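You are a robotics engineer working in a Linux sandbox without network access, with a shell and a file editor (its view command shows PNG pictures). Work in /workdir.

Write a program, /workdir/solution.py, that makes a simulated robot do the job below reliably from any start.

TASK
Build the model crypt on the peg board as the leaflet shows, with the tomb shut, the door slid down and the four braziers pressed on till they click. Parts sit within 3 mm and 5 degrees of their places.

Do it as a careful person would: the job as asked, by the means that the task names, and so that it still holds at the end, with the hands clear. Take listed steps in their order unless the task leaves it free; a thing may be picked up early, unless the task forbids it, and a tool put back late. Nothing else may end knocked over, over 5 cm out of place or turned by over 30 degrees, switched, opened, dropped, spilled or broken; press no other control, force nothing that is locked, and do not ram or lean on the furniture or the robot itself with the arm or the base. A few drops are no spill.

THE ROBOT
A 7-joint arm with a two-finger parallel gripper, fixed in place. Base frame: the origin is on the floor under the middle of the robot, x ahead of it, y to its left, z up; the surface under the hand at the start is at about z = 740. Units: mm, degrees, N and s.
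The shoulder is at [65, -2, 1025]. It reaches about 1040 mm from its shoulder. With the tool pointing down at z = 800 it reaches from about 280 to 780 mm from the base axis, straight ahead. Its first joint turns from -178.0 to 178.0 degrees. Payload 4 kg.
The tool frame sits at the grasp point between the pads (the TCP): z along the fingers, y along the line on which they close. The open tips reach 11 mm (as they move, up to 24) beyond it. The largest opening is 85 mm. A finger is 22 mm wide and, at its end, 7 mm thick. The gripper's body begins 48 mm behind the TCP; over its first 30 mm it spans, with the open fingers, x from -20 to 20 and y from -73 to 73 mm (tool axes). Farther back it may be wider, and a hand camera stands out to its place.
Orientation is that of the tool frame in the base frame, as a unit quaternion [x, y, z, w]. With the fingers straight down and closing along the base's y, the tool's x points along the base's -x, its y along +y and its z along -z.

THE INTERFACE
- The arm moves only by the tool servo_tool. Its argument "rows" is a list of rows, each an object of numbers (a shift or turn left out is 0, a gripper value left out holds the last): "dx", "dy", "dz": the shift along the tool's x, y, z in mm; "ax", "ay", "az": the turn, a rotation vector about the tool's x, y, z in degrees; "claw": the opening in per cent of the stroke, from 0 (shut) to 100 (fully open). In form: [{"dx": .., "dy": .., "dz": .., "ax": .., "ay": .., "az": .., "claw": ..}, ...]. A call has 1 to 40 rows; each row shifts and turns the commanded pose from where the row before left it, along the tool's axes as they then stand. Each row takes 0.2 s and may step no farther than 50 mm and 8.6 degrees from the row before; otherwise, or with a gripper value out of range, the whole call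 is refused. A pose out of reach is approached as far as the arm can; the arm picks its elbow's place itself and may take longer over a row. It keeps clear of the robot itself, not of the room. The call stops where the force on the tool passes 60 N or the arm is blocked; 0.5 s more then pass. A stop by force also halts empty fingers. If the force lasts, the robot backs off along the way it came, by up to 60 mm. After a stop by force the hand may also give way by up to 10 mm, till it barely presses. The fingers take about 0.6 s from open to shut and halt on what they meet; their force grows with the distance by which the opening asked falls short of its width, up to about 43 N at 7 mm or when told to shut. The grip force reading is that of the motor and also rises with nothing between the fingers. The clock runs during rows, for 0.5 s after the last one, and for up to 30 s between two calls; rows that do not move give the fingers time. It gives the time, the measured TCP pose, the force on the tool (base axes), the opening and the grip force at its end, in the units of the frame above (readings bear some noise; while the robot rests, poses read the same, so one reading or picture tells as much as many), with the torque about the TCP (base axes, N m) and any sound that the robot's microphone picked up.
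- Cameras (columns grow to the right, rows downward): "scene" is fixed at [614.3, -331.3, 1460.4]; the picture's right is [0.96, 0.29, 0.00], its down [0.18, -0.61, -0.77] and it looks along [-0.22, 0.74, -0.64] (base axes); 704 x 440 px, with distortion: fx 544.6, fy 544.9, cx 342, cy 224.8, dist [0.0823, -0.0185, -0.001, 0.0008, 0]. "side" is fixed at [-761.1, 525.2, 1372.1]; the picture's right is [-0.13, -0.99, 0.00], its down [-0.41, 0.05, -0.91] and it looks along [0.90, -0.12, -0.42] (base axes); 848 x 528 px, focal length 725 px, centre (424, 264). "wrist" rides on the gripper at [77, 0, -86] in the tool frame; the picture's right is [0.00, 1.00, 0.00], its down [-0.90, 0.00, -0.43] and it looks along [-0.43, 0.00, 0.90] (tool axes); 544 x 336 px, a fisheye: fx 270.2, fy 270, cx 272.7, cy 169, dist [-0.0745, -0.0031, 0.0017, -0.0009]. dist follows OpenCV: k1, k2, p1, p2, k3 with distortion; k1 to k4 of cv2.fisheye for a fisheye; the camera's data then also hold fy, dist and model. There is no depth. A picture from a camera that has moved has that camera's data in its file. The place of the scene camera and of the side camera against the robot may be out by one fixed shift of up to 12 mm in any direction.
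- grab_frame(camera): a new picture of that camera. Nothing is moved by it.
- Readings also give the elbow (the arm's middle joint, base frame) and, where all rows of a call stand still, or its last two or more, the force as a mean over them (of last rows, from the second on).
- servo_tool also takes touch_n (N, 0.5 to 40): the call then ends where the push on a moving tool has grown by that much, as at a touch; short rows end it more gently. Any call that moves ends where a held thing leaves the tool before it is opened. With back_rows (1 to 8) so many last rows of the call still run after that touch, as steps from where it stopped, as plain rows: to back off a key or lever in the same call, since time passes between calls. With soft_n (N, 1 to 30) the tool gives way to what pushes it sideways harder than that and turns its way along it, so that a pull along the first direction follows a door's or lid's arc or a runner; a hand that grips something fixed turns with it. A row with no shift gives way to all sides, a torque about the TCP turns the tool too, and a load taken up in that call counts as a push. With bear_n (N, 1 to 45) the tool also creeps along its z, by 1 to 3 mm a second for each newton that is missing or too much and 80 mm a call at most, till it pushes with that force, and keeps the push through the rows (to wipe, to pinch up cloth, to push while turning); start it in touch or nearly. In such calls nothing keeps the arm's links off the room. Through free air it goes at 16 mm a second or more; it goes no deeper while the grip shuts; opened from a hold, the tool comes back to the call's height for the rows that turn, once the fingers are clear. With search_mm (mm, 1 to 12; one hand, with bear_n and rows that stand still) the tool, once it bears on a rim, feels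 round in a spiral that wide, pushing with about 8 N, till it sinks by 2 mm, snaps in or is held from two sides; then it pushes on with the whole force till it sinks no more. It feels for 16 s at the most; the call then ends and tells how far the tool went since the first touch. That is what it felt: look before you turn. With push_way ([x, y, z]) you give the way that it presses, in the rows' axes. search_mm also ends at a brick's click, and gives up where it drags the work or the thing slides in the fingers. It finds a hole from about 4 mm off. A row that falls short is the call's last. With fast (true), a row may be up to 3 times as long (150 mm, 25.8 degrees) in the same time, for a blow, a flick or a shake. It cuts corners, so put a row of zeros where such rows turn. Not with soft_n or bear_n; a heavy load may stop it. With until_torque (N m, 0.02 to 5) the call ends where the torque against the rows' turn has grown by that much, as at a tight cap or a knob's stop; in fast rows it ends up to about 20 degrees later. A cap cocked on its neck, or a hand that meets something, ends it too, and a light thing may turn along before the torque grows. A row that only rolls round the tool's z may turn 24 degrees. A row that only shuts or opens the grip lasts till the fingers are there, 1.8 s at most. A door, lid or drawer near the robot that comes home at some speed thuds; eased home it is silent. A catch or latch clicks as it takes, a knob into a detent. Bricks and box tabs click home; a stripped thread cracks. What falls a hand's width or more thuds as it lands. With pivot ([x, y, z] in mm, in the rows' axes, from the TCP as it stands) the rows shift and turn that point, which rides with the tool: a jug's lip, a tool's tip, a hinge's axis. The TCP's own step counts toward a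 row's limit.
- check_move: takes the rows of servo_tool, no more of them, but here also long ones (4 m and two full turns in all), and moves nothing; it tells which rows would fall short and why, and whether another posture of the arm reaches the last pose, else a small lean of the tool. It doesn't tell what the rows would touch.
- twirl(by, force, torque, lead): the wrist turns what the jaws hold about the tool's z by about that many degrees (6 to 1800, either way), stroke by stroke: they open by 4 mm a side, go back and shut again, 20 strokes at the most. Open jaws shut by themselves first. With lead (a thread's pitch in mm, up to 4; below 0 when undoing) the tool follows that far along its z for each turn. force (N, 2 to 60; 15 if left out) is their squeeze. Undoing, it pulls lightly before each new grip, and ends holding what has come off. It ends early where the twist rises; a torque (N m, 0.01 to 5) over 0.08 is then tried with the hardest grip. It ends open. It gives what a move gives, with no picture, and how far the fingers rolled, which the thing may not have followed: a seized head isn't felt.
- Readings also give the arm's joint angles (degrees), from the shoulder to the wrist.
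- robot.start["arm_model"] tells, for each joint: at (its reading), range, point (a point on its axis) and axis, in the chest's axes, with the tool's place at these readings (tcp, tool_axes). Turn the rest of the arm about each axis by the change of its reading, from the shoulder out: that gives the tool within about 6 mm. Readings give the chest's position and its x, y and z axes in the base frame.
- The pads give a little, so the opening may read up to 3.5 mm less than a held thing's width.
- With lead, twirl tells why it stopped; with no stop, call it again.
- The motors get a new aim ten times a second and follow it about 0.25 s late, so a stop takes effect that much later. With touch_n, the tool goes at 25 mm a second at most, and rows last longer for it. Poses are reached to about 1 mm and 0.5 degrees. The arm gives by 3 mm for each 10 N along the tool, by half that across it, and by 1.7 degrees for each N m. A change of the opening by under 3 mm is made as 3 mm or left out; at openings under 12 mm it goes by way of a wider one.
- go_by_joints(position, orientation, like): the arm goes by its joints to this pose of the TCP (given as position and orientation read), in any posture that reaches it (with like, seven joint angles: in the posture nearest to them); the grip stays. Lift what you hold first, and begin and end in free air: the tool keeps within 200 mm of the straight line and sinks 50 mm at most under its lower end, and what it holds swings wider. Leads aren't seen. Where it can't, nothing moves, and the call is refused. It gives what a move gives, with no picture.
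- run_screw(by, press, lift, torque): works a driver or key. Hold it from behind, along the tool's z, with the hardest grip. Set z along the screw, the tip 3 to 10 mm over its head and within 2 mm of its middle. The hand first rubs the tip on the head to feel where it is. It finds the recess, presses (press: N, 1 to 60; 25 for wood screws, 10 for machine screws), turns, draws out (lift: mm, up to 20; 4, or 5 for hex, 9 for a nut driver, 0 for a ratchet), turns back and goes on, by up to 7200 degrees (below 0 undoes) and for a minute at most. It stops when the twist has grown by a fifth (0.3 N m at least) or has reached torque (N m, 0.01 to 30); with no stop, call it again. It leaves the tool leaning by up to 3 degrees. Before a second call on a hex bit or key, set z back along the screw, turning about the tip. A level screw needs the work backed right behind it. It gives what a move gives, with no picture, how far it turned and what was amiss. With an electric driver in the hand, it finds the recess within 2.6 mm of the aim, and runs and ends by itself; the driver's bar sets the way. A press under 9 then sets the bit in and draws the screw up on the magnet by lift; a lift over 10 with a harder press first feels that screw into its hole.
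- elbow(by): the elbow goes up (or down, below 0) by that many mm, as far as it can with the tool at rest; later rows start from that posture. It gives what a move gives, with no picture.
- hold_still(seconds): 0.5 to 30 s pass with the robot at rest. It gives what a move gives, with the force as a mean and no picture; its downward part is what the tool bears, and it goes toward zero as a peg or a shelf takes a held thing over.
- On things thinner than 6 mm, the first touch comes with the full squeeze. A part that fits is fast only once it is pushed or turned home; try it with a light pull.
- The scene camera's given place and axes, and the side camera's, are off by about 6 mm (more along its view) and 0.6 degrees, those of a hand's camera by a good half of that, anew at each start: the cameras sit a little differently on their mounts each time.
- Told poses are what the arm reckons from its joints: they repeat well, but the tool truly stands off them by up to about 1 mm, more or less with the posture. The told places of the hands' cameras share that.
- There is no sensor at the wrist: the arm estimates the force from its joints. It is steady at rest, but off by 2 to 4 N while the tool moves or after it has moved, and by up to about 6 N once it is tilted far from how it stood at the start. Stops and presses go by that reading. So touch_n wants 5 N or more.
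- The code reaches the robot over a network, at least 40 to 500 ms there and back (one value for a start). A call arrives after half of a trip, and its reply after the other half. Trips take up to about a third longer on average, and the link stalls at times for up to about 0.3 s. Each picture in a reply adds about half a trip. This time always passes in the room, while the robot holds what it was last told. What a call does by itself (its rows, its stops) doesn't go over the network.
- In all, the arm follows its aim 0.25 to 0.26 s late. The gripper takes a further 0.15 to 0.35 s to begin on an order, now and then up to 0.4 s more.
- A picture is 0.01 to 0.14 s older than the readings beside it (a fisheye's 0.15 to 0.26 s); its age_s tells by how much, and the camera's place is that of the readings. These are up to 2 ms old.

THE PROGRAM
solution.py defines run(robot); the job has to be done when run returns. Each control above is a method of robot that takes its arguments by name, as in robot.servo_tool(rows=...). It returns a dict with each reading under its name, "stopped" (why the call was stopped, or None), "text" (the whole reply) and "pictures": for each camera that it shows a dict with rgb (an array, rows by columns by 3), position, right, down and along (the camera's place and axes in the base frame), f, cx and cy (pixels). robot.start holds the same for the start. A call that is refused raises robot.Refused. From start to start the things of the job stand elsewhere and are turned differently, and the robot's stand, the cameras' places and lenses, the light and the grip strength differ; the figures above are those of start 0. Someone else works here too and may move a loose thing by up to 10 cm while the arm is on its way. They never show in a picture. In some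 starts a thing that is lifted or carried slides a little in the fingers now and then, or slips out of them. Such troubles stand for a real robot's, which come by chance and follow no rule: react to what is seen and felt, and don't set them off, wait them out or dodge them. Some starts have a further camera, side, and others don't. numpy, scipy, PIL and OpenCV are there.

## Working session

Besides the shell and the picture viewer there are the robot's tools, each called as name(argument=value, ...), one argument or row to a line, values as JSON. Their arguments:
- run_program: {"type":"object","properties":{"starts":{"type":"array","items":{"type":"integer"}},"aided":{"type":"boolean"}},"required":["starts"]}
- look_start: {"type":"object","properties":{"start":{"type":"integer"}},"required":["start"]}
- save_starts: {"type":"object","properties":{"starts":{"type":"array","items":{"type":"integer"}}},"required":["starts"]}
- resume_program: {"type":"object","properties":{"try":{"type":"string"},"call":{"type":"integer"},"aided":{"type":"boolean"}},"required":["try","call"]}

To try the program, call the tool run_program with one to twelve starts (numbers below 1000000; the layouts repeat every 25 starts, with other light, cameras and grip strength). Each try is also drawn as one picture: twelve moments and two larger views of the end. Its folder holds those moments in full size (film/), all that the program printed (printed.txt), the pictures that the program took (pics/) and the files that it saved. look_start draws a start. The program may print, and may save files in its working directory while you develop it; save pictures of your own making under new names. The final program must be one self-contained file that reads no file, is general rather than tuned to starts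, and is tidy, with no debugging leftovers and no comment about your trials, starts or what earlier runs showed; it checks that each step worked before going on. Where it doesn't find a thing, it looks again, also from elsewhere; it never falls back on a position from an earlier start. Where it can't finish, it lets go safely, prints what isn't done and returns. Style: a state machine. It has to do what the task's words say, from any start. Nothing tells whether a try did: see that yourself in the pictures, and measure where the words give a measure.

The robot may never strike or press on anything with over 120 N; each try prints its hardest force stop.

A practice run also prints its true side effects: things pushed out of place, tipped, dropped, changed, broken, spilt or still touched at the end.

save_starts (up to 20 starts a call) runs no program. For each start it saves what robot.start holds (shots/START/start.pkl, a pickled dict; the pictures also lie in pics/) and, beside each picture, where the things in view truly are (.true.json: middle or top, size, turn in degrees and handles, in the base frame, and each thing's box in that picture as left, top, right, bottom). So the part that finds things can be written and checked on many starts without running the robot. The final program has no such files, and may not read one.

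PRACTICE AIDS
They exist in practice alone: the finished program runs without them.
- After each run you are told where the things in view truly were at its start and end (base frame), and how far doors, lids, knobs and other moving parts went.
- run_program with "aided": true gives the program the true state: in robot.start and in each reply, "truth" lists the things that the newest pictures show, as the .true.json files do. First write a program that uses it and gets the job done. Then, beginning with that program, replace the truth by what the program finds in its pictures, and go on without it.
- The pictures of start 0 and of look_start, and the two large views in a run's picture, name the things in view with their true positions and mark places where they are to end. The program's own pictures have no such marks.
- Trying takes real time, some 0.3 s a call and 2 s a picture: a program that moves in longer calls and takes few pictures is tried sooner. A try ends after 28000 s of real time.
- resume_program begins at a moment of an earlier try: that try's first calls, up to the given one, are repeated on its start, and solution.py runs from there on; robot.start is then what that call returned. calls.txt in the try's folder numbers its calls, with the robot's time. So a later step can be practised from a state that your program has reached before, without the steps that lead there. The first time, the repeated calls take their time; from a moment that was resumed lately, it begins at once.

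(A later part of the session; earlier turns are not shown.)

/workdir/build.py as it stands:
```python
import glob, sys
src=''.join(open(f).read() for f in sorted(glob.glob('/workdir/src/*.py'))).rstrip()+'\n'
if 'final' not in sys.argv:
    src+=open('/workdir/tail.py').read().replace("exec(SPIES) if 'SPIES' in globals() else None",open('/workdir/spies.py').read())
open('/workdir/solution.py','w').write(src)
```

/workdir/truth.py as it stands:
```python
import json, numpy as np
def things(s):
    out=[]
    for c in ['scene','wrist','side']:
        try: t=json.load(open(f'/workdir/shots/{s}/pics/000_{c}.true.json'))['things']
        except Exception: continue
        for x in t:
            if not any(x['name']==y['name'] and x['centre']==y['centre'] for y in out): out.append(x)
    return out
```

```bash
cd /workdir; cat src/50_plan.py src/60_arm.py
```

```text
# ---------------------------------------------------------------- planning

RISE = 100.0         # the height over its place at which a part is carried
PLAY = 6.0           # the room between each open finger and the part
MOST_TILT = 55.0     # of the tool, from upright
TILTS = np.arange(-52.5, 53, 7.5)
SKEWS = (0, -15, 15, -30, 30)

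# Where a part can be pinched: a point, the turn of the closing line from the part's y, the width there,
# how far past the point the finger tips may go, and a cost for the less sure holds.
Site = namedtuple('Site', 'point yaw width depth cost')
BY_THE_BASE = [Site((0, 0, 9), yaw, 2 * EDGE, 7, 3) for yaw in (0, 90)]
SITES = {
    'floor': BY_THE_BASE,
    'wall': [Site((0, WALL_Y, 52), 0, 11, 13, 0), Site((0, WALL_Y, 50), 90, 50, 12, 1)] + BY_THE_BASE,
    'doorway': [Site((0, WALL_Y, 42), 90, 50, 12, 0)] + BY_THE_BASE
    + [Site((side * 20, WALL_Y, 42), 0, 11, 12, 3) for side in (-1, 1)],
    'corner': [Site((along, WALL_Y, 52), 0, 11, 13, along / 20) for along in (9, 15, 20)]
    + [Site((-WALL_Y, -along, 52), 90, 11, 13, along / 20) for along in (9, 15, 20)]
    + [Site((0, WALL_Y, 50), 90, 50, 12, 3), Site((-WALL_Y, 0, 50), 0, 50, 12, 3)] + BY_THE_BASE,
    'tomb': [Site((0, 0, 11), 90, 24, 8, 0), Site((0, 0, 11), 0, 42, 8, 0.5)],
    'lid': [Site((0, 0, 8), 90, 26, 5.5, 0), Site((0, 0, 8), 0, 44, 5.5, 0.5)],
    'door': [Site((0, 0, 46), 0, 11, 8, 0), Site((0, 0, 45), 90, 49, 3, 3)],
    'brazier': [Site((0, 0, 14), yaw, 18, 7, 0) for yaw in range(0, 180, 30)],
}
PAD_SPOTS = [(1.0, 0, 0.0), (1.0, 5, 0.3), (1.0, -5, 0.3), (0.7, 5, 0.8), (0.7, -5, 0.8), (0.55, 7, 1.6),
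             (0.55, -7, 1.6)]    # the share of a site's depth, the shift across the pads, the cost
LIKE_TURNS = {'tomb': (0, 180), 'lid': (0, 180), 'door': (0, 180), 'brazier': range(0, 360, 15)}

# The tool's pose in the part's frame, as the fingers come down and once they have shut and squared the part.
Grasp = namedtuple('Grasp', 'entry opening pose width cost')
Move = namedtuple('Move', 'cost part grasp target')


def seats(slot, board):
    """The poses that a part may have in its slot."""
    return [board @ pose(slot.x, slot.y, slot.z, slot.yaw + turn) for turn in LIKE_TURNS.get(slot.kind, [0])]


def grasps(part, skews):
    """All ways of pinching a part from above as it lies, with the fingers askew to it by the given angles."""
    for site in SITES[part.kind]:
        frame = pose(*site.point, yaw=site.yaw)
        up = part.pose[2, :3] @ frame[:3, :3]
        if abs(up[1]) < 0.2:
            frame = frame @ pose(pitch=np.degrees(np.arctan2(up[0], up[2])))
            for tilt, (share, shift, cost), turn in itertools.product(TILTS, PAD_SPOTS, (0, 180)):
                tool = pose(pitch=180 + tilt) @ pose(shift, 0, share * site.depth - tip_reach(site.width), turn)
                for skew in skews:
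                    opening = min(FULLY_OPEN, site.width + 2 * PLAY + 0.65 * abs(skew))
                    yield Grasp(frame @ pose(yaw=skew) @ tool, opening, frame @ tool, site.width,
                                site.cost + cost + (2 + abs(skew) / 10) * bool(skew))


class Planner:
    """Finds grasps, places to set things down, and ways for the hand through the known world."""

    def __init__(self, world):
        self.world = world

    def efforts(self, tools, widths):
        """The cost of holding a part at each of some tool poses; infinite where it can't be done."""
        tilt = np.degrees(np.arccos(np.clip(-tools[:, 2, 2], -1, 1)))
        lowest = tools[:, 2, 3].copy()
        for width in set(widths):
            lowest[widths == width] += (tools[widths == width, 2, :3] @ hand_corners(width).T).min(1)
        good = (tilt < MOST_TILT) & (np.abs(tools[:, 2, 1]) < 0.2) & (lowest > self.world.table + 1.5)
        return np.where(good, strain(tools) + (tilt / 25) ** 1.5, np.inf)

    @staticmethod
    def descent(tool, opening, width):
        """The room that the hand takes up as it comes down to a tool pose and shuts; None if out of reach."""
        way = np.array([raised(tool, height) for height in (0, 12, 25, 45, 70, RISE)])
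        if np.isinf(strain(way)).any() or distance(way[2], tool)[1] > 0.1:
            return None
        return Boxes.join([hand_boxes(width).at(tool), hand_boxes(opening).at(way), hand_boxes(FULLY_OPEN).at(way[-1])])

    def crowding(self, tool, opening, width, obstacles):
        """The cost of coming down to a tool pose between obstacles; infinite where the hand would touch them."""
        hand = self.descent(tool, opening, width)
        gap = hand.gap(obstacles) if hand else 0
        return 3 * (1 - gap / 10) ** 2 if gap >= 1 else np.inf

    def moves(self, part, targets, obstacles, skews=(0,)):
        """Ways of taking a part to the target poses, the cheapest first and one to each."""
        options = list(grasps(part, skews))
        if not options or not targets:
            return
        entries, _, tools, widths, costs = map(np.array, zip(*options))
        costs = costs + self.efforts(part.pose @ entries, widths)
        usable = np.isfinite(costs)
        if not usable.any():
            return
        options = list(itertools.compress(options, usable))
        costs = costs[usable] + [self.efforts(target @ tools[usable], widths[usable]) for target in targets]
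        own = Boxes.around(part.solids)

        @functools.lru_cache(maxsize=None)
        def picking(k):
            grasp = options[k]
            if hand_boxes(grasp.opening).at(grasp.entry).gap(own) < 2.5:
                return np.inf
            return self.crowding(part.pose @ grasp.entry, grasp.opening, grasp.width, obstacles)

        found, given = {}, set()
        for number in np.argsort(costs, axis=None)[:np.isfinite(costs).sum()]:
            t, k = divmod(int(number), len(options))
            for ready in sorted(found, key=lambda ready: found[ready].cost):
                if found[ready].cost <= costs[t, k] + 0.1:
                    given.add(ready)
                    yield found.pop(ready)
            bound = found[t].cost if t in found else np.inf
            if t not in given and costs[t, k] + picking(k) < bound:
                grasp = options[k]
                cost = costs[t, k] + picking(k) \
                    + self.crowding(targets[t] @ grasp.pose, grasp.width + 2 * PLAY, grasp.width, obstacles)
                if cost < bound:
                    found[t] = Move(cost, part, grasp, targets[t])
        yield from sorted(found.values(), key=lambda move: move.cost)

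    def free_spots(self, part, keep_clear=()):
        """A few spots on the bare mat, within easy reach, where there is room to set a part down."""
        world = self.world
        free = world.bare.copy()
        for thing in world.things(but=[part]):
            free &= footprint(thing.solids, thing.pose, free.shape) == 0
        room = CELL * cv2.distanceTransform(np.uint8(free), cv2.DIST_L2, 5)
        places = MAP_CORNER + CELL * np.moveaxis(np.indices(free.shape)[::-1], 0, -1)
        radius = np.linalg.norm(places - SHOULDER[:2], axis=-1)
        merit = np.minimum(room, 80) - 0.12 * np.abs(radius - 480) \
            - 0.02 * np.linalg.norm(places - world.board[:2, 3], axis=-1)
        merit[(room < 45) | (radius < 320) | (radius > 700)] = -np.inf
        for other in keep_clear:
            merit[np.linalg.norm(places - other.place[:2], axis=-1) < 200] = -np.inf
        spots = []
        while len(spots) < 3 and np.isfinite(merit.max()):
            spots.append(places[np.unravel_index(merit.argmax(), merit.shape)])
            merit[np.linalg.norm(places - spots[-1], axis=-1) < 80] = -np.inf
        return spots

    def rests(self, kind, spots):
        """Lists of the poses in which a part can be left at the spots, the most upright rests first."""
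        rests = resting_poses(kind)
        rests = rests[:1] if kind == 'brazier' else rests[kind == 'door':]
        middles = [apply(rest, np.mean([solid.centre for solid in SOLIDS[kind]], 0)) for rest in rests]
        choices = [[pose(x, y, self.world.table, yaw) @ pose(*-middle[:2]) @ rest
                    for x, y in spots for yaw in range(0, 360, 30)] for rest, middle in zip(rests, middles)]
        return sorted(filter(None, choices), key=lambda poses: -poses[0][2, 2])

    def stage(self, part, goals, obstacles, keep_clear=()):
        """A move to the bare mat after which a part can reach one of the goals, or be turned more upright."""
        choices = self.rests(part.kind, self.free_spots(part, keep_clear))
        for targets in choices:
            better = [frame for frames in choices for frame in frames if frame[2, 2] > targets[0][2, 2] + 0.3]
            for move in self.moves(part, targets, obstacles, SKEWS):
                staged = Part(part.kind, move.target)
                if not goals or any(next(self.moves(staged, then, obstacles), None) for then in (goals, better)):
                    return move
        return None

    def make_room(self, part, goals, caution, keep_clear=()):
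        """A move that takes away a loose part which keeps the hand from another."""
        world = self.world
        move = self.stage(part, goals, world.obstacles(world.loose, caution=caution), keep_clear)
        if move is None or len(keep_clear) > 2:
            return None
        hand = self.descent(part.pose @ move.grasp.entry, move.grasp.opening, move.grasp.width)
        keep_clear = (*keep_clear, part)
        for other in world.loose:
            if other not in keep_clear and not other.in_stand and hand.gap(other.boxes(caution)) < 1:
                return self.stage(other, [], world.obstacles([other], caution=caution), keep_clear) \
                    or self.make_room(other, [], caution, keep_clear)
        return None

    def parking(self, part, grasp):
        """A pose in which a held part can be left as it lay before: on the open mat, or else where it came from."""
        lying, obstacles = pose(*-part.place[:2]) @ part.pose, self.world.obstacles()
        spots = [] if part.in_stand else self.free_spots(part)
        targets = [pose(x, y, yaw=yaw) @ lying for x, y in spots for yaw in range(0, 360, 30)]
        costs = [self.efforts(np.array([target @ grasp.pose]), np.array([grasp.width]))[0]
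                 + self.crowding(target @ grasp.pose, grasp.width + 2 * PLAY, grasp.width, obstacles)
                 for target in targets]
        return targets[np.argmin(costs)] if np.isfinite(costs).any() else part.pose

    def next_move(self, slot):
        """The next move toward filling a slot, and whether it leads into that slot; None if there is none."""
        goals = seats(slot, self.world.board)
        parts = [part for part in self.world.loose if part.kind == slot.kind]
        for caution in (1.0, 0.2):
            obstacles = {part: self.world.obstacles([part], caution=caution) for part in parts}
            for direct, find in ((True, lambda part: next(self.moves(part, goals, obstacles[part]), None)),
                                 (False, lambda part: self.stage(part, goals, obstacles[part])),
                                 (False, lambda part: self.make_room(part, goals, caution))):
                moves = list(filter(None, map(find, parts)))
                if moves:
                    return min(moves, key=lambda move: move.cost), direct
        return None, False

    def route(self, start, goal, boxes):
        """Tool poses that lead the boxes round the hand from one pose to another, clear of all things."""
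        obstacles = self.world.obstacles(floor=80)
        wanted = min(15, boxes.at([start, goal]).gap(obstacles, 20) - 2)

        def vias(tool):
            inward = around_shoulder(430, bearing(tool[:3, 3]), self.world.table + 320) - tool[:3, 3]
            return [[], [raised(tool, 60)], [raised(tool, 150)], [raised(tool, 40), leaned(pose(*inward) @ tool)]]

        ways = [sweep([start] + first + last[::-1] + [goal]) for first in vias(start) for last in vias(goal)]
        best, best_gap = None, -np.inf
        for way in sorted(ways, key=len):
            gap = boxes.at(way).gap(obstacles, 20)
            if gap >= wanted:
                return way
            if gap > best_gap:
                best, best_gap = way, gap
        return best


def sweep(stations):
    """Tool poses a row apart that lead through the stations as the joints would."""
    way = []
    for start, goal in zip(stations, stations[1:]):
        first, last = joints_for(start), joints_for(goal)
        fine = [tool_pose(first + share * (last - first)) for share in np.linspace(0, 1, 9)]
        rows = 8 * max(max(np.divide(distance(a, b), (38, 7.5))) for a, b in zip(fine, fine[1:]))
        way += [tool_pose(first + share * (last - first)) for share in np.linspace(0, 1, int(rows) + 2)[1:-1]]
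        way.append(goal)
    return way


# ---------------------------------------------------------------- moving

GUARD = 10.0    # the push at which a move near things ends


class Blocked(Exception):
    """The hand met something where the way should be free, or can't get there."""


class Dropped(Exception):
    """The part has left the fingers."""


def line(start, goal, step, least_rows=1):
    """Poses a row apart on the straight way to the goal."""
    shift, turn = goal[:3, 3] - start[:3, 3], to_vector(inverse(start) @ goal)[3:]
    rows = max(int(max(np.linalg.norm(shift) / step, np.linalg.norm(turn) / 8.3)) + 1, least_rows)
    return [pose(*shift * k / rows) @ start @ to_pose(np.r_[0, 0, 0, turn * k / rows]) for k in range(1, rows + 1)]


class Arm:
    """The robot's controls, in terms of tool poses."""

    def __init__(self, robot):
        self.robot, self.reading = robot, robot.start
        self.aim = self.tool           # the commanded pose, from which the rows count
        self.mount = inverse(self.tool) @ camera_pose(robot.start['pictures']['wrist'])
        self.correction = np.eye(4)    # of the camera on its mount
        self.load = None               # the width of what the fingers hold
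        self.shut = self.clicked = False

    @property
    def tool(self):
        frame = pose(*self.reading['position'])
        frame[:3, :3] = Rotation.from_quat(self.reading['orientation']).as_matrix()
        return frame

    @property
    def opening(self):
        return self.reading['gripper_width']

    def take(self, reading, aim=None):
        """Notes a reply. The aim is drawn toward the measured pose, so that its errors don't add up."""
        self.reading = reading
        self.aim = self.tool if aim is None or reading['stopped'] else line(aim, self.tool, np.inf, 2)[0]
        self.clicked |= any(sound in str(reading.get('heard')) for sound in ('snap', 'click'))
        if self.load and (self.opening < self.load / 2 or 'left the tool' in str(reading['stopped'])):
            self.load = None
            raise Dropped()

    def look(self):
        picture = self.robot.grab_frame(camera='wrist')['pictures']['wrist']
        return View(picture, camera_pose(picture) @ inverse(self.mount), round(self.opening), self.correction)

    def follow(self, stations, step=48.0, opening=None, **options):
        """Leads the tool through the stations; tells whether nothing stopped it."""
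        way = [self.aim]
        for station in stations:
            way += line(way[-1], station, step)
        way += [way[-1]] * 2
        rows = [dict(zip(('dx', 'dy', 'dz', 'ax', 'ay', 'az'), map(float, to_vector(inverse(a) @ b))))
                for a, b in zip(way, way[1:])]
        if opening is not None:
            rows[0]['claw'], self.shut = 100 * min(opening / FULLY_OPEN, 1.0), opening == 0
        for first in range(0, len(rows), 40):
            self.take(self.robot.servo_tool(rows=rows[first:first + 40], **options), way[min(first + 40, len(rows))])
            if self.reading['stopped']:
                return False
        return True

    def travel(self, stations, **options):
        """Leads the tool through free air."""
        if not self.follow(stations, **options):
            raise Blocked()

    def settle(self, goal):
        """Takes the tool the last bit of the way to a pose."""
        for _ in range(3):
            if max(distance(self.tool, goal)) < 0.8:
                return
            self.travel([goal], step=5, touch_n=GUARD)
        if max(distance(self.tool, goal)) > 2:
            raise Blocked()

    def take_posture(self, goal):
        """Goes by the joints to a pose high above the table, in the posture that the planner reckons with."""
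        joints = np.insert(joints_for(goal), 2, 0)
        self.take(self.robot.go_by_joints(position=goal[:3, 3].tolist(), like=joints.tolist(),
                                          orientation=Rotation.from_matrix(goal[:3, :3]).as_quat().tolist()))

    def set_fingers(self, opening):
        self.load = None
        self.follow([], opening=opening)

    def grip(self, width):
        """Shuts the fingers; tells whether they hold something of that width."""
        self.set_fingers(0)
        self.load = width if abs(self.opening - width) < 3 else None
        return self.load is not None

    def pinches_something(self):
        """Lets the fingers come to rest; tells whether they squeeze anything."""
        self.follow([])
        return self.shut and self.opening > 3

    def feel_down(self, depth, force, step=1.5):
        """Lowers the tool till it meets that force, by the depth at most; tells whether it met it."""
        return not self.follow([pose(z=-depth) @ self.aim], step, touch_n=force)

    def feel_round(self, reach, force):
        """Bears down and circles till the part sinks, then pushes it home."""
        self.follow([], bear_n=force, search_mm=reach, push_way=(-self.tool[2, :3]).tolist())
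        self.aim = self.tool
```

```bash
cd /workdir; cat src/70_job.py; cat tail.py spies.py; ls runs/016_start12 runs/016_start2; cat runs/016_start17/calls.txt | head -5
```

```text
# ---------------------------------------------------------------- the job

TABLE = 740.0
# The camera's stations for a survey: its distance from the shoulder, its outward lean, and its bearings.
SURVEY_RINGS = ((320, 0, (82, 56, 30, 4)), (490, 0, (8, 30, 52, 74)), (665, 8, (82, 61, 40, 19, -2)))
SURVEY_HEIGHT = 415.0
ROUND_THE_BOARD = ((0, 30), (70, 10), (120, 0), (0, 0), (-70, 10), (-120, 0))    # the hand's roll and lean
MOST_TRIES = 24      # for one slot; a survey that yields no move counts as several
MOST_MISHAPS = 40
BRAZIER_RIDE = 1.3    # how much higher than its model a lying brazier comes to sit in the fingers

# How a part goes in: the height from which it must go straight down, how far it keeps from its
# neighbours above that, the height below which it is in, and the push that takes it there.
Fitting = namedtuple('Fitting', 'entry aside home force')
FITTINGS = {'floor': Fitting(9, 0, 2.5, 12), 'wall': Fitting(9, 3, 2.5, 12), 'corner': Fitting(9, 3.5, 2.5, 12),
            'doorway': Fitting(16, 0, 2.5, 15), 'tomb': Fitting(8, 0, 2.2, 10), 'lid': Fitting(7, 0, 1.8, 10),
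            'door': Fitting(48, 0, 9, 12), 'brazier': Fitting(11, 0, 4, 12)}

State = enum.Enum('State', 'FIND_BOARD SURVEY CHOOSE APPROACH GRIP CARRY INSERT PRESS RELEASE PUT_ASIDE SET_DOWN '
                           'RECOVER INSPECT FINISH DONE')


def looking(eye, lean):
    """The tool pose that puts the camera at eye, looking down and outward."""
    return pose(*eye, yaw=bearing(eye), pitch=-lean) @ pose(roll=180) @ inverse(CAMERA)


class Builder:
    """The state machine. Each state is a method that does one step and returns the next state."""

    def __init__(self, robot):
        self.arm, self.world = Arm(robot), World(TABLE)
        self.planner = Planner(self.world)
        self.random = np.random.default_rng(0)
        self.surveys, self.mishaps, self.tries = 0, 0, Counter()
        self.in_doubt = False                       # whether a mishap may have changed things since the last look
        self.slot = self.move = self.seat = None    # the slot in work, the move for it, its pose on the board
        self.hold = self.appearance = None          # the tool in the frame of the held part, and that part's looks
        self.misses = 0                             # how often the held part has missed its place

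    def run(self):
        state = State.FIND_BOARD
        while state is not State.DONE and self.mishaps < MOST_MISHAPS + 3:
            try:
                state = getattr(self, state.name.lower())()
            except (Blocked, Dropped, self.arm.robot.Refused):
                self.mishaps += 1
                state = State.RECOVER if self.mishaps < MOST_MISHAPS else State.FINISH
        left = self.world.needed()
        print('Not in place: ' + ', '.join(f'{count} x {kind}' for kind, count in left.items()) if left
              else 'The crypt is built.')

    # ------------------------------------------------------------ helpers

    def held_pose(self):
        return self.arm.tool @ inverse(self.hold)

    def target(self):
        return self.move.target if self.seat is None else self.world.board @ self.seat

    def is_in(self):
        """Whether the held part is down in its slot."""
        return self.held_pose()[2, 3] - self.target()[2, 3] < FITTINGS[self.slot.kind].home

    def go_to(self, goal):
        """Takes the hand, and what it holds, to a pose above the things on the table."""
        if self.arm.load:
            load = Boxes.around(SOLIDS[self.move.part.kind]).at(inverse(self.hold))
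            boxes, opening = Boxes.join([hand_boxes(self.move.grasp.width), load]), None
        else:
            boxes, opening = hand_boxes(FULLY_OPEN), FULLY_OPEN
        self.arm.travel(self.planner.route(self.arm.tool, goal, boxes), opening=opening)
        if max(distance(self.arm.tool, goal)) > 8:
            raise Blocked()

    def rise_from(self, tool):
        self.arm.travel([raised(tool, height) for height in (4, 12, 25, 45, 70, RISE)])

    def come_down(self, tool, height, opening=None):
        """Lowers the hand with care to some height above a tool pose; tells whether the way was free."""
        stations = [raised(tool, over) for over in (70, 45, 25) if over > height] + [raised(tool, height)]
        return self.arm.follow(stations, step=5, opening=opening, touch_n=GUARD)

    def let_go(self):
        self.arm.set_fingers(self.arm.opening + 2 * PLAY)

    def take_hold_again(self):
        """Shuts the fingers on the part that they have just let go of."""
        if not self.arm.grip(self.move.grasp.width):
            self.arm.set_fingers(self.move.grasp.opening)
            raise Dropped()

    def look_at_load(self):
        """Takes a picture, and notes from it whether the part has slid in the fingers."""
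        view = self.arm.look()
        if self.move.part.kind != 'brazier':
            hold, match = self.appearance.follow(view, self.hold, self.move.grasp.width)
            if match > max(0.55, self.appearance.match(view, view.tool @ inverse(self.hold)) + 0.2):
                self.hold = hold
        return view

    def tour(self):
        """Pictures of the whole table, each time from somewhat other places."""
        views = []
        for radius, lean, bearings in SURVEY_RINGS:
            outward, sideways = self.random.uniform(-1, 1, 2) * (25, 8) * bool(self.surveys)
            for direction in bearings:
                eye = around_shoulder(radius + outward, direction + sideways, self.world.table + SURVEY_HEIGHT)
                goal = leaned(looking(eye, lean))
                if not views and not self.surveys:
                    self.arm.take_posture(goal)
                self.go_to(goal)
                views.append(self.arm.look())
        self.surveys += 1
        return views

    def circle(self, board):
        """Close pictures of the board from all sides."""
        views, obstacles = [], self.world.obstacles()
        for roll, lean in ROUND_THE_BOARD:
            for back in range(0, 200, 15):
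                goal = leaned(pose(*board[:3, 3], yaw=bearing(board[:3, 3]), pitch=-lean)
                              @ pose(-back / 2, yaw=roll, roll=180) @ pose(35, 0, -145 - back))
                if np.isfinite(strain(goal)) and hand_boxes(FULLY_OPEN).at(goal).gap(obstacles, 20) > 15:
                    self.go_to(goal)
                    views.append(self.arm.look())
                    break
        return views

    # ------------------------------------------------------------ states

    def find_board(self):
        """Finds the peg board, calibrates the camera on its pegs, and makes a first survey."""
        if self.surveys > 4:
            return State.FINISH
        views = self.tour()
        survey = Survey(views, self.world.table)
        rough = survey.board()
        if rough is None:
            return State.FIND_BOARD
        self.world.leaflets = survey.leaflets(bearing(rough[:3, 3]))
        views += self.circle(rough)
        found = calibrate(views, rough)
        if found is None:
            return State.FIND_BOARD
        self.arm.correction, self.world.board = found
        self.world.table = self.world.board[2, 3] - BOARD_HEIGHT
        self.world.take_in(Survey(views, self.world.table))
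        return State.CHOOSE

    def survey(self):
        """Looks at the whole table anew."""
        survey = Survey(self.tour(), self.world.table)
        if self.in_doubt:
            self.world.find_moved_board(survey)
        self.world.take_in(survey)
        return State.CHOOSE

    def choose(self):
        """Plans the next move for the first slot that is still empty."""
        self.slot = next((slot for slot in SLOTS if slot not in self.world.built), None)
        self.tries[self.slot] += 1
        if self.tries[self.slot] > MOST_TRIES:
            return State.FINISH
        if self.slot is None or self.in_doubt:
            return State.INSPECT
        self.move, direct = self.planner.next_move(self.slot)
        if self.move is None:
            self.tries[self.slot] += MOST_TRIES // 4
            return State.SURVEY
        self.seat = inverse(self.world.board) @ self.move.target if direct else None
        return State.APPROACH

    def approach(self):
        """Goes over the part and makes sure of what it is and of where it lies now."""
        part, loose = self.move.part, self.world.loose
        self.go_to(raised(part.pose @ self.move.grasp.entry, RISE))
        view = self.arm.look()
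        seen = seen_closely(view, part, self.world.needed())
        if seen is None:
            return State.SURVEY
        loose[loose.index(part)] = seen
        if self.world.disturbed(view, seen.place):
            return State.SURVEY
        self.move = self.move._replace(part=seen)
        shift, turn = distance(part.pose, seen.pose)
        return State.GRIP if seen.kind == part.kind and shift < 5 and turn < 10 else State.CHOOSE

    def grip(self):
        """Pinches the part, notes how it sits in the fingers, and lifts it."""
        part, grasp = self.move.part, self.move.grasp
        tool = part.pose @ grasp.entry
        if not self.come_down(tool, 0, grasp.opening):
            raise Blocked()
        self.arm.settle(tool)
        if not self.arm.grip(grasp.width):
            self.arm.set_fingers(grasp.opening)
            self.rise_from(tool)
            return State.SURVEY
        self.world.loose.remove(part)
        if part.in_stand:
            self.world.clutter.append(Thing(STAND, part.pose, part.margin))
        view = self.arm.look()
        off = to_vector(inverse(tool) @ view.tool)
        ride = BRAZIER_RIDE * np.hypot(*part.pose[2, :2]) if part.kind == 'brazier' else 0
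        self.hold = pose(*-ride * part.pose[2, :3]) @ grasp.pose @ pose(off[0], 0, off[2], pitch=off[4])
        self.appearance = Appearance(view, SOLIDS[part.kind], view.tool @ inverse(self.hold))
        self.misses = 0
        self.rise_from(tool)
        return State.CARRY

    def carry(self):
        """Takes the part over its place, and checks there both the part and the place."""
        self.go_to(raised(self.target() @ self.hold, RISE))
        view = self.look_at_load()
        if self.seat is None:
            return State.SET_DOWN
        view.hide(SOLIDS[self.slot.kind], self.held_pose())
        sees_board = view.tool[2, 2] < -0.94 and self.tries[self.slot] < 5
        return State.PUT_ASIDE if sees_board and not self.world.follow_board([view]) else State.INSERT

    def insert(self):
        """Lowers the part into its slot by feel."""
        arm, slot, fitting = self.arm, self.slot, FITTINGS[self.slot.kind]
        aside = self.world.board @ pose(*np.sign([slot.x, slot.y]) * fitting.aside) @ self.seat
        arm.clicked = False
        if self.come_down(aside @ self.hold, fitting.entry):
            arm.settle(pose(z=fitting.entry) @ self.target() @ self.hold)
            arm.feel_down(fitting.entry + 8, 7)
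        if self.held_pose()[2, 3] < self.target()[2, 3] + fitting.entry + 6:
            if not self.is_in() and slot.kind != 'door':
                self.look_at_load()
            if not self.is_in():
                arm.feel_round(4 + 2 * self.misses, fitting.force)
            if self.is_in() or arm.clicked and slot.kind == 'brazier':
                return State.PRESS
        self.misses += 1
        self.rise_from(self.target() @ self.hold)
        return State.CARRY if self.misses < 2 else State.PUT_ASIDE

    def press(self):
        """Pushes the door right down and a brazier on till it clicks, with a fresh, square grip if need be."""
        arm, grasp = self.arm, self.move.grasp
        if self.slot.kind == 'door':
            arm.feel_down(14, FITTINGS['door'].force)
        if self.slot.kind != 'brazier':
            return State.RELEASE
        for fresh_grip, force in ((False, 20), (True, 22), (True, 30)):
            if fresh_grip and not arm.clicked:
                self.let_go()
                arm.settle(pose(z=2) @ self.target() @ grasp.pose)
                self.take_hold_again()
                self.hold = grasp.pose
            if not arm.clicked:
                arm.feel_down(0.8 * force, force)
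        if arm.clicked:
            return State.RELEASE
        self.rise_from(self.target() @ self.hold)
        return State.PUT_ASIDE

    def release(self):
        """Lets go of the part in its slot, and takes it out again if it doesn't stay put."""
        arm, held = self.arm, self.held_pose()
        before = Appearance(arm.look(), SOLIDS[self.slot.kind], held)
        self.let_go()
        view = arm.look()
        if self.slot.kind != 'brazier' and max(before.match(view, held), before.match(view, self.target())) < 0.35:
            self.take_hold_again()
            self.rise_from(arm.aim)
            return State.PUT_ASIDE
        self.world.built[self.slot] = self.seat
        self.rise_from(arm.aim)
        return State.CHOOSE

    def put_aside(self):
        """Heads for the mat with a part that wouldn't go in, so as to take it afresh."""
        self.move = self.move._replace(target=self.planner.parking(self.move.part, self.move.grasp))
        self.seat, self.in_doubt = None, True
        return State.CARRY

    def set_down(self):
        """Puts the part down on the mat."""
        if self.come_down(self.move.target @ self.hold, 8):
            self.arm.feel_down(20, 6)
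        elif self.held_pose()[2, 3] > self.move.target[2, 3] + 14 and self.misses < 4:
            self.misses += 1
            self.world.clutter.append(Thing(SOLIDS[self.move.part.kind], self.move.target, 10))
            raise Blocked()
        self.let_go()
        self.world.loose.append(Part(self.move.part.kind, self.move.target))
        self.rise_from(self.arm.aim)
        return State.CHOOSE

    def recover(self):
        """Backs away upward after a move that went wrong."""
        self.in_doubt = True
        if not self.arm.load and self.move and self.arm.pinches_something():
            self.arm.load = self.arm.opening
        self.arm.follow([raised(self.arm.tool, 60)], step=10)
        if self.arm.load:
            return State.PUT_ASIDE
        return State.FIND_BOARD if self.world.board is None else State.CHOOSE

    def inspect(self):
        """Looks the crypt over, and strikes off the parts that are no longer in their slots."""
        views = self.circle(self.world.board)
        if not self.world.follow_board(views):
            self.in_doubt = True
            return State.SURVEY
        self.in_doubt = False
        for slot, presence in self.world.presence(views).items():
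            if presence < (0.5 if slot.kind in TILES else 0.15):
                del self.world.built[slot]
        return State.SURVEY if self.world.needed() else State.FINISH

    def finish(self):
        """Leaves the hand empty and clear of the table."""
        if self.arm.load:
            self.arm.feel_down(400, 6, step=5)
            self.let_go()
            self.rise_from(self.arm.aim)
        self.go_to(looking(around_shoulder(400, bearing(self.arm.tool[:3, 3]), self.world.table + SURVEY_HEIGHT), 0))
        return State.DONE


def run(robot):
    Builder(robot).run()


# ======================= DEV TAIL =======================
import pickle, time, traceback, copy
np.set_printoptions(precision=2, suppress=True, linewidth=200)
_LOG = []; _TXT = []; _B = [None]; _STATE = ['']
def _say(*a):
    _TXT.append(' '.join(str(x) for x in a))
class _Robot:
    def __init__(s, robot): s._r = robot; s.start = robot.start; s.Refused = robot.Refused; s.n = 0
    def __getattr__(s, name):
        f = getattr(s._r, name)
        def g(**kw):
            b = _B[0]; s.n += 1
            r = f(**kw)
            rec = dict(aim=b.arm.aim.copy(), n=s.n, state=_STATE[0], call=name, kw={k: v for k, v in kw.items() if k != 'rows'}, nrows=len(kw.get('rows', ())), r={k: v for k, v in r.items() if k not in ('text', 'pictures')})
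            if name == 'grab_frame':
                rec.update(mount=b.arm.mount, reading={k: v for k, v in b.arm.reading.items() if k not in ('text', 'pictures', 'truth')}, pic=r['pictures'][kw['camera']], corr=b.arm.correction.copy(), board=copy.copy(b.world.board), hold=copy.copy(b.hold), load=b.arm.load, slot=b.slot and tuple(b.slot), seat=b.seat, table=b.world.table,
                           kind=b.move and b.move.part.kind, part=b.move and b.move.part.pose.copy(), grasp=b.move and tuple(b.move.grasp), target=b.move and b.move.target, built=[(tuple(k), v) for k, v in b.world.built.items()])
            _LOG.append(rec)
            if name != 'grab_frame' and (r['stopped'] or r.get('heard') or 'search_mm' in kw):
                e = ''
                if b.arm.load and b.seat is not None:
                    T = pose(*r['position']); T[:3, :3] = Rotation.from_quat(r['orientation']).as_matrix()
                    D = inverse(b.world.board @ b.seat) @ T @ inverse(b.hold); e = to_vector(D).round(1)
                _say('     ', s.n, rec['kw'].keys() - {'push_way', 'position', 'orientation', 'like'} or '', e, 'F', np.round(r.get('mean force', r['contact_force']), 0), 'w', r['gripper_width'], (r['stopped'] or '').replace('stopped in row', 'r').replace('the force on the tool changed by as much as was asked', 'touch').replace('it sank and bears again, or is held from two sides', 'sank').split('; the commanded')[0][:110], r.get('heard', ''))
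            return r
        return g
def _wrap(name):
    f = getattr(Builder, name)
    def g(self):
        _STATE[0] = name; t = time.process_time()
        try:
            out = f(self)
        except Exception as e:
            _say(self.arm.robot.n, name, 'RAISED', type(e).__name__, [f'{x.name}:{x.lineno}' for x in traceback.extract_tb(e.__traceback__)][1:], e); raise
        x = ''
        if name == 'choose' and self.move and self.slot:
            T = self.move.part.pose @ self.move.grasp.entry
            x = f"{SLOTS.index(self.slot)} {self.move.part.kind} {'direct' if self.seat is not None else 'STAGE'} cost {self.move.cost:.1f} w {self.move.grasp.width} tilt {np.degrees(np.arccos(-T[2, 2])):.0f} at {self.move.part.place.round()}"
        if name in ('survey', 'find_board') and self.world.board is not None:
            x = f"board {self.world.board[:3, 3]} {np.degrees(np.arctan2(self.world.board[1, 0], self.world.board[0, 0])):.2f} loose {len(self.world.loose)} missing {dict(self.world.missing())}"
            _LOG.append(dict(state=name, call='world', world=dict(table=self.world.table, board=self.world.board.copy(), loose=[(p.kind, p.pose.copy(), p.quality) for p in self.world.loose], bare=np.packbits(self.world.bare), other=[([s.corners for s in t.solids], t.pose, t.margin) for t in self.world.leaflets + self.world.clutter], nleaf=len(self.world.leaflets))))
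        _say(self.arm.robot.n, f"t{self.arm.reading['t']:.0f}", name, '->', out.name, f'({time.process_time() - t:.1f}s)', 'j3 %.0f' % self.arm.reading['joint angles'][2], x)
        return out
    setattr(Builder, name, g)
for _s in State:
    if _s is not State.DONE: _wrap(_s.name.lower())
def _spy(owner, name, show):
    f = getattr(owner, name) if owner else globals()[name]
    def g(*a, **k):
        out = f(*a, **k); t = show(out, *a, **k)
        if t: _say('      ~', name, t)
        return out
    setattr(owner, name, g) if owner else globals().__setitem__(name, g)
exec(SPIES) if 'SPIES' in globals() else None
def run(robot):
    b = _B[0] = Builder(_Robot(robot))
    try:
        b.run()
    except Exception:
        print(traceback.format_exc()[-600:])
    finally:
        open('log.txt', 'w').write('\n'.join(_TXT) + '\n'); pickle.dump(_LOG, open('log.pkl', 'wb'))
        print('t', b.arm.reading['t'], 'surveys', b.surveys, 'tries', sum(b.tries.values()), 'mishaps', b.mishaps)
_spy(None, 'seen_closely', lambda o, v, p, k: 'none' if not o else (lambda d: (o.kind != p.kind or d[0] > 3 or d[1] > 6) and f'{p.kind} -> {o.kind} moved {np.round(d, 1)}')(distance(p.pose, o.pose)))
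_spy(World, 'disturbed', lambda o, *a: o and 'True')
_spy(World, 'follow_board', lambda o, *a: not o and 'False!')
_spy(World, 'presence', lambda o, *a: ' '.join(f"{s.kind[:2]}{p:.2f}{'!' * int(p < (0.5 if s.kind in TILES else 0.15))}" for s, p in o.items()))
_spy(Appearance, 'follow', lambda o, s, v, g, w: (lambda m: o[1] - m > 0.2 and f'{m:.2f} -> {o[1]:.2f} {to_vector(inverse(o[0]) @ g).round(1)}')(s.match(v, v.tool @ inverse(g))))
runs/016_start12:
pics
printed.txt
solution.py

runs/016_start2:
pics
printed.txt
solution.py
1 6.8 s go_by_joints
2 8.1 s servo_tool
3 8.1 s grab_frame
4 10.1 s servo_tool
5 10.2 s grab_frame
```

```bash
cd /workdir; ls runs/016_start12/pics | wc -l; cat runs/016_start12/printed.txt; ls runs/016_start17/pics | wc -l; dmesg 2>/dev/null | tail -5; python build.py; ls -la solution.py
```

```text
44
44
-rw-r--r-- 1 agent agent 87120 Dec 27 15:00 solution.py
```

```bash
cd /workdir; for d in runs/016_*; do echo -n "$(ls $d/pics | wc -l) "; done; echo; cat ana.py | head -80; cat /tmp/d4.py; cat mkdata.py
```

```text
44 44 44 44 44 44 44 44 44 44 44 44 
from dev import *
import os
def load(run): return pickle.load(open(f'/workdir/runs/{run}/log.pkl','rb'))
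def tool_at(e): return camera_pose(e['pic'])@inverse(e['mount']) if 'mount' in e else tool_of(e['reading'])
def view_of(e): return View(e['pic'],tool_at(e),round(e['reading']['gripper_width']),e['corr'])
def pics(L,state=None): return [e for e in L if e['call']=='grab_frame' and (state is None or e['state']==state)]
def truth_of(e):
    T=e['r'].get('truth') or []
    return T['things'] if isinstance(T,dict) else T
def kind_of(t):
    k=[v for n,v in KIND.items() if n in t['name']]; return k[0] if k else None
MID={'floor':9,'wall':31.5,'doorway':26.5,'corner':37,'tomb':9,'lid':6.5,'door':25,'brazier':14.5}
def true_offset(e,frame):
    """true centre of the part of e's kind, in the given believed frame, less the nominal; tilt, yaw difference"""
    c=apply(frame,[0,0,MID[e['kind']]]); T=[t for t in truth_of(e) if kind_of(t)==e['kind']]
    if not T: return None
    t=min(T,key=lambda t:np.linalg.norm(t['centre']-c))
    return np.r_[t['centre']-c,t['tilt']-np.degrees(np.arccos(np.clip(frame[2,2],-1,1))),(t['yaw']-yaw_of(frame)+90)%180-90]
def held(e): return tool_at(e)@inverse(e['hold'])
def crypt_solids(e):
    return BOARD+[Solid(apply(F,s.corners),s.material) for sl,F in e['built'] for s in SOLIDS[sl[0]]]
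def world_of(w,built=()):
    W=World(w['table']); W.board=w['board']; W.loose=[Part(k,P,q) for k,P,q in w['loose']]
    W.bare=np.unpackbits(w['bare'])[:MAP_SIZE**2].reshape(MAP_SIZE,MAP_SIZE)>0
    o=[Thing([Solid(c,'stone') for c in cs],P,m) for cs,P,m in w['other']]; W.leaflets,W.clutter=o[:w['nleaf']],o[w['nleaf']:]
    W.built={Slot(*s):F for s,F in built}; return W
def world_before(L,e):
    k=[i for i,x in enumerate(L) if x is e][0]
    return world_of([x for x in L[:k] if x['call']=='world'][-1]['world'],e['built'])
def surveys(L):
    out=[];cur=[]
    for e in L:
        if e['call']=='grab_frame' and e['state']=='survey': cur.append(e)
        if e['call']=='world' and cur: out.append(cur); cur=[]
    return out
def merge_truth(P):
    out=[]
    for e in P:
        for x in truth_of(e):
            if kind_of(x) and not any(x['name']==y['name'] and np.linalg.norm(np.subtract(x['centre'],y['centre']))<8 for y in out): out.append(x)
    return out
import sys; sys.path.insert(0,'/workdir')
from ana import *
D=pickle.load(open('/workdir/surveys.pkl','rb')); names=list(D)[int(sys.argv[1])::2]
for name in names:
    d=D[name]; V=[View(c,T,w,d['corr']) for c,T,w in d['raw']]
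    W=World(d['board'][2,3]-14); W.board=d['board']; S=Survey(V,W.table); t=time.time(); W.take_in(S); t=time.time()-t; o=[]
    for p in W.loose:
        k,Q=min(d['truth'],key=lambda t:np.linalg.norm(t[1][:2,3]-p.pose[:2,3])); dd,a=distance(Q,p.pose)
        if k in('tomb','lid','door'): a=min(a,180-a)
        if not(k==p.kind and dd<3.5 and a<10) and not(p.kind=='brazier' and dd>30): o.append(f'{p.kind}{p.quality:.2f}({k} {dd:.0f} {a:.0f})')
    low=[f'{p.kind[:5]}{p.quality:.2f}' for p in W.loose if p.quality<0.5]
    area=S.taken&~S.card()
    for th in W.leaflets+W.crypt()+W.loose: area&=~S.cover(th)
    area=S.beyond(area,W.leaflets+W.crypt()+W.loose)
    fp=S.parts(area,USUAL_RESTS+FALLEN_RESTS)
    print(name,'t%.0f'%t,dict(W.missing()),'wrong',o,'low',*low,'| false',*[f'{p.kind[:5]}{p.quality:.2f}' for p in fp],flush=True)
from ana import *
from truth import things
D=pickle.load(open('surveys.pkl','rb')) if os.path.exists('surveys.pkl') else {}
def merge(lists):
    out=[]
    for T in lists:
        for x in T:
            if kind_of(x) and not any(x['name']==y['name'] and np.linalg.norm(np.subtract(x['centre'],y['centre']))<5 for y in out): out.append(x)
    return out
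if not D:
    cal=pickle.load(open('cal.pkl','rb'))
    for s,(C,B) in cal.items():
        L=pickle.load(open(f'runs/011_start{s}/log.pkl','rb'))
        D[f'011_{s}']=dict(raw=[(c,tool_of(r),round(r['gripper_width'])) for n,c,r in L if n in('survey','cal')],corr=C,board=B,truth=true_parts(things(s)))
for run in sorted(os.listdir('runs')):
    if run[:3]>='013' and run not in D and os.path.exists(f'runs/{run}/log.pkl'):
        L=load(run); P=pics(L,'find_board'); Q=pics(L,'approach')
        if not P or not Q: continue
        s=int(run.split('start')[1])
        T=merge([truth_of(e) for e in P])
        D[run]=dict(raw=[(e['pic'],tool_at(e),round(e['reading']['gripper_width'])) for e in P],corr=Q[0]['corr'],board=Q[0]['board'],truth=true_parts(T))
pickle.dump(D,open('surveys.pkl','wb'))
print({k:(len(d['raw']),len(d['truth'])) for k,d in D.items()})
```

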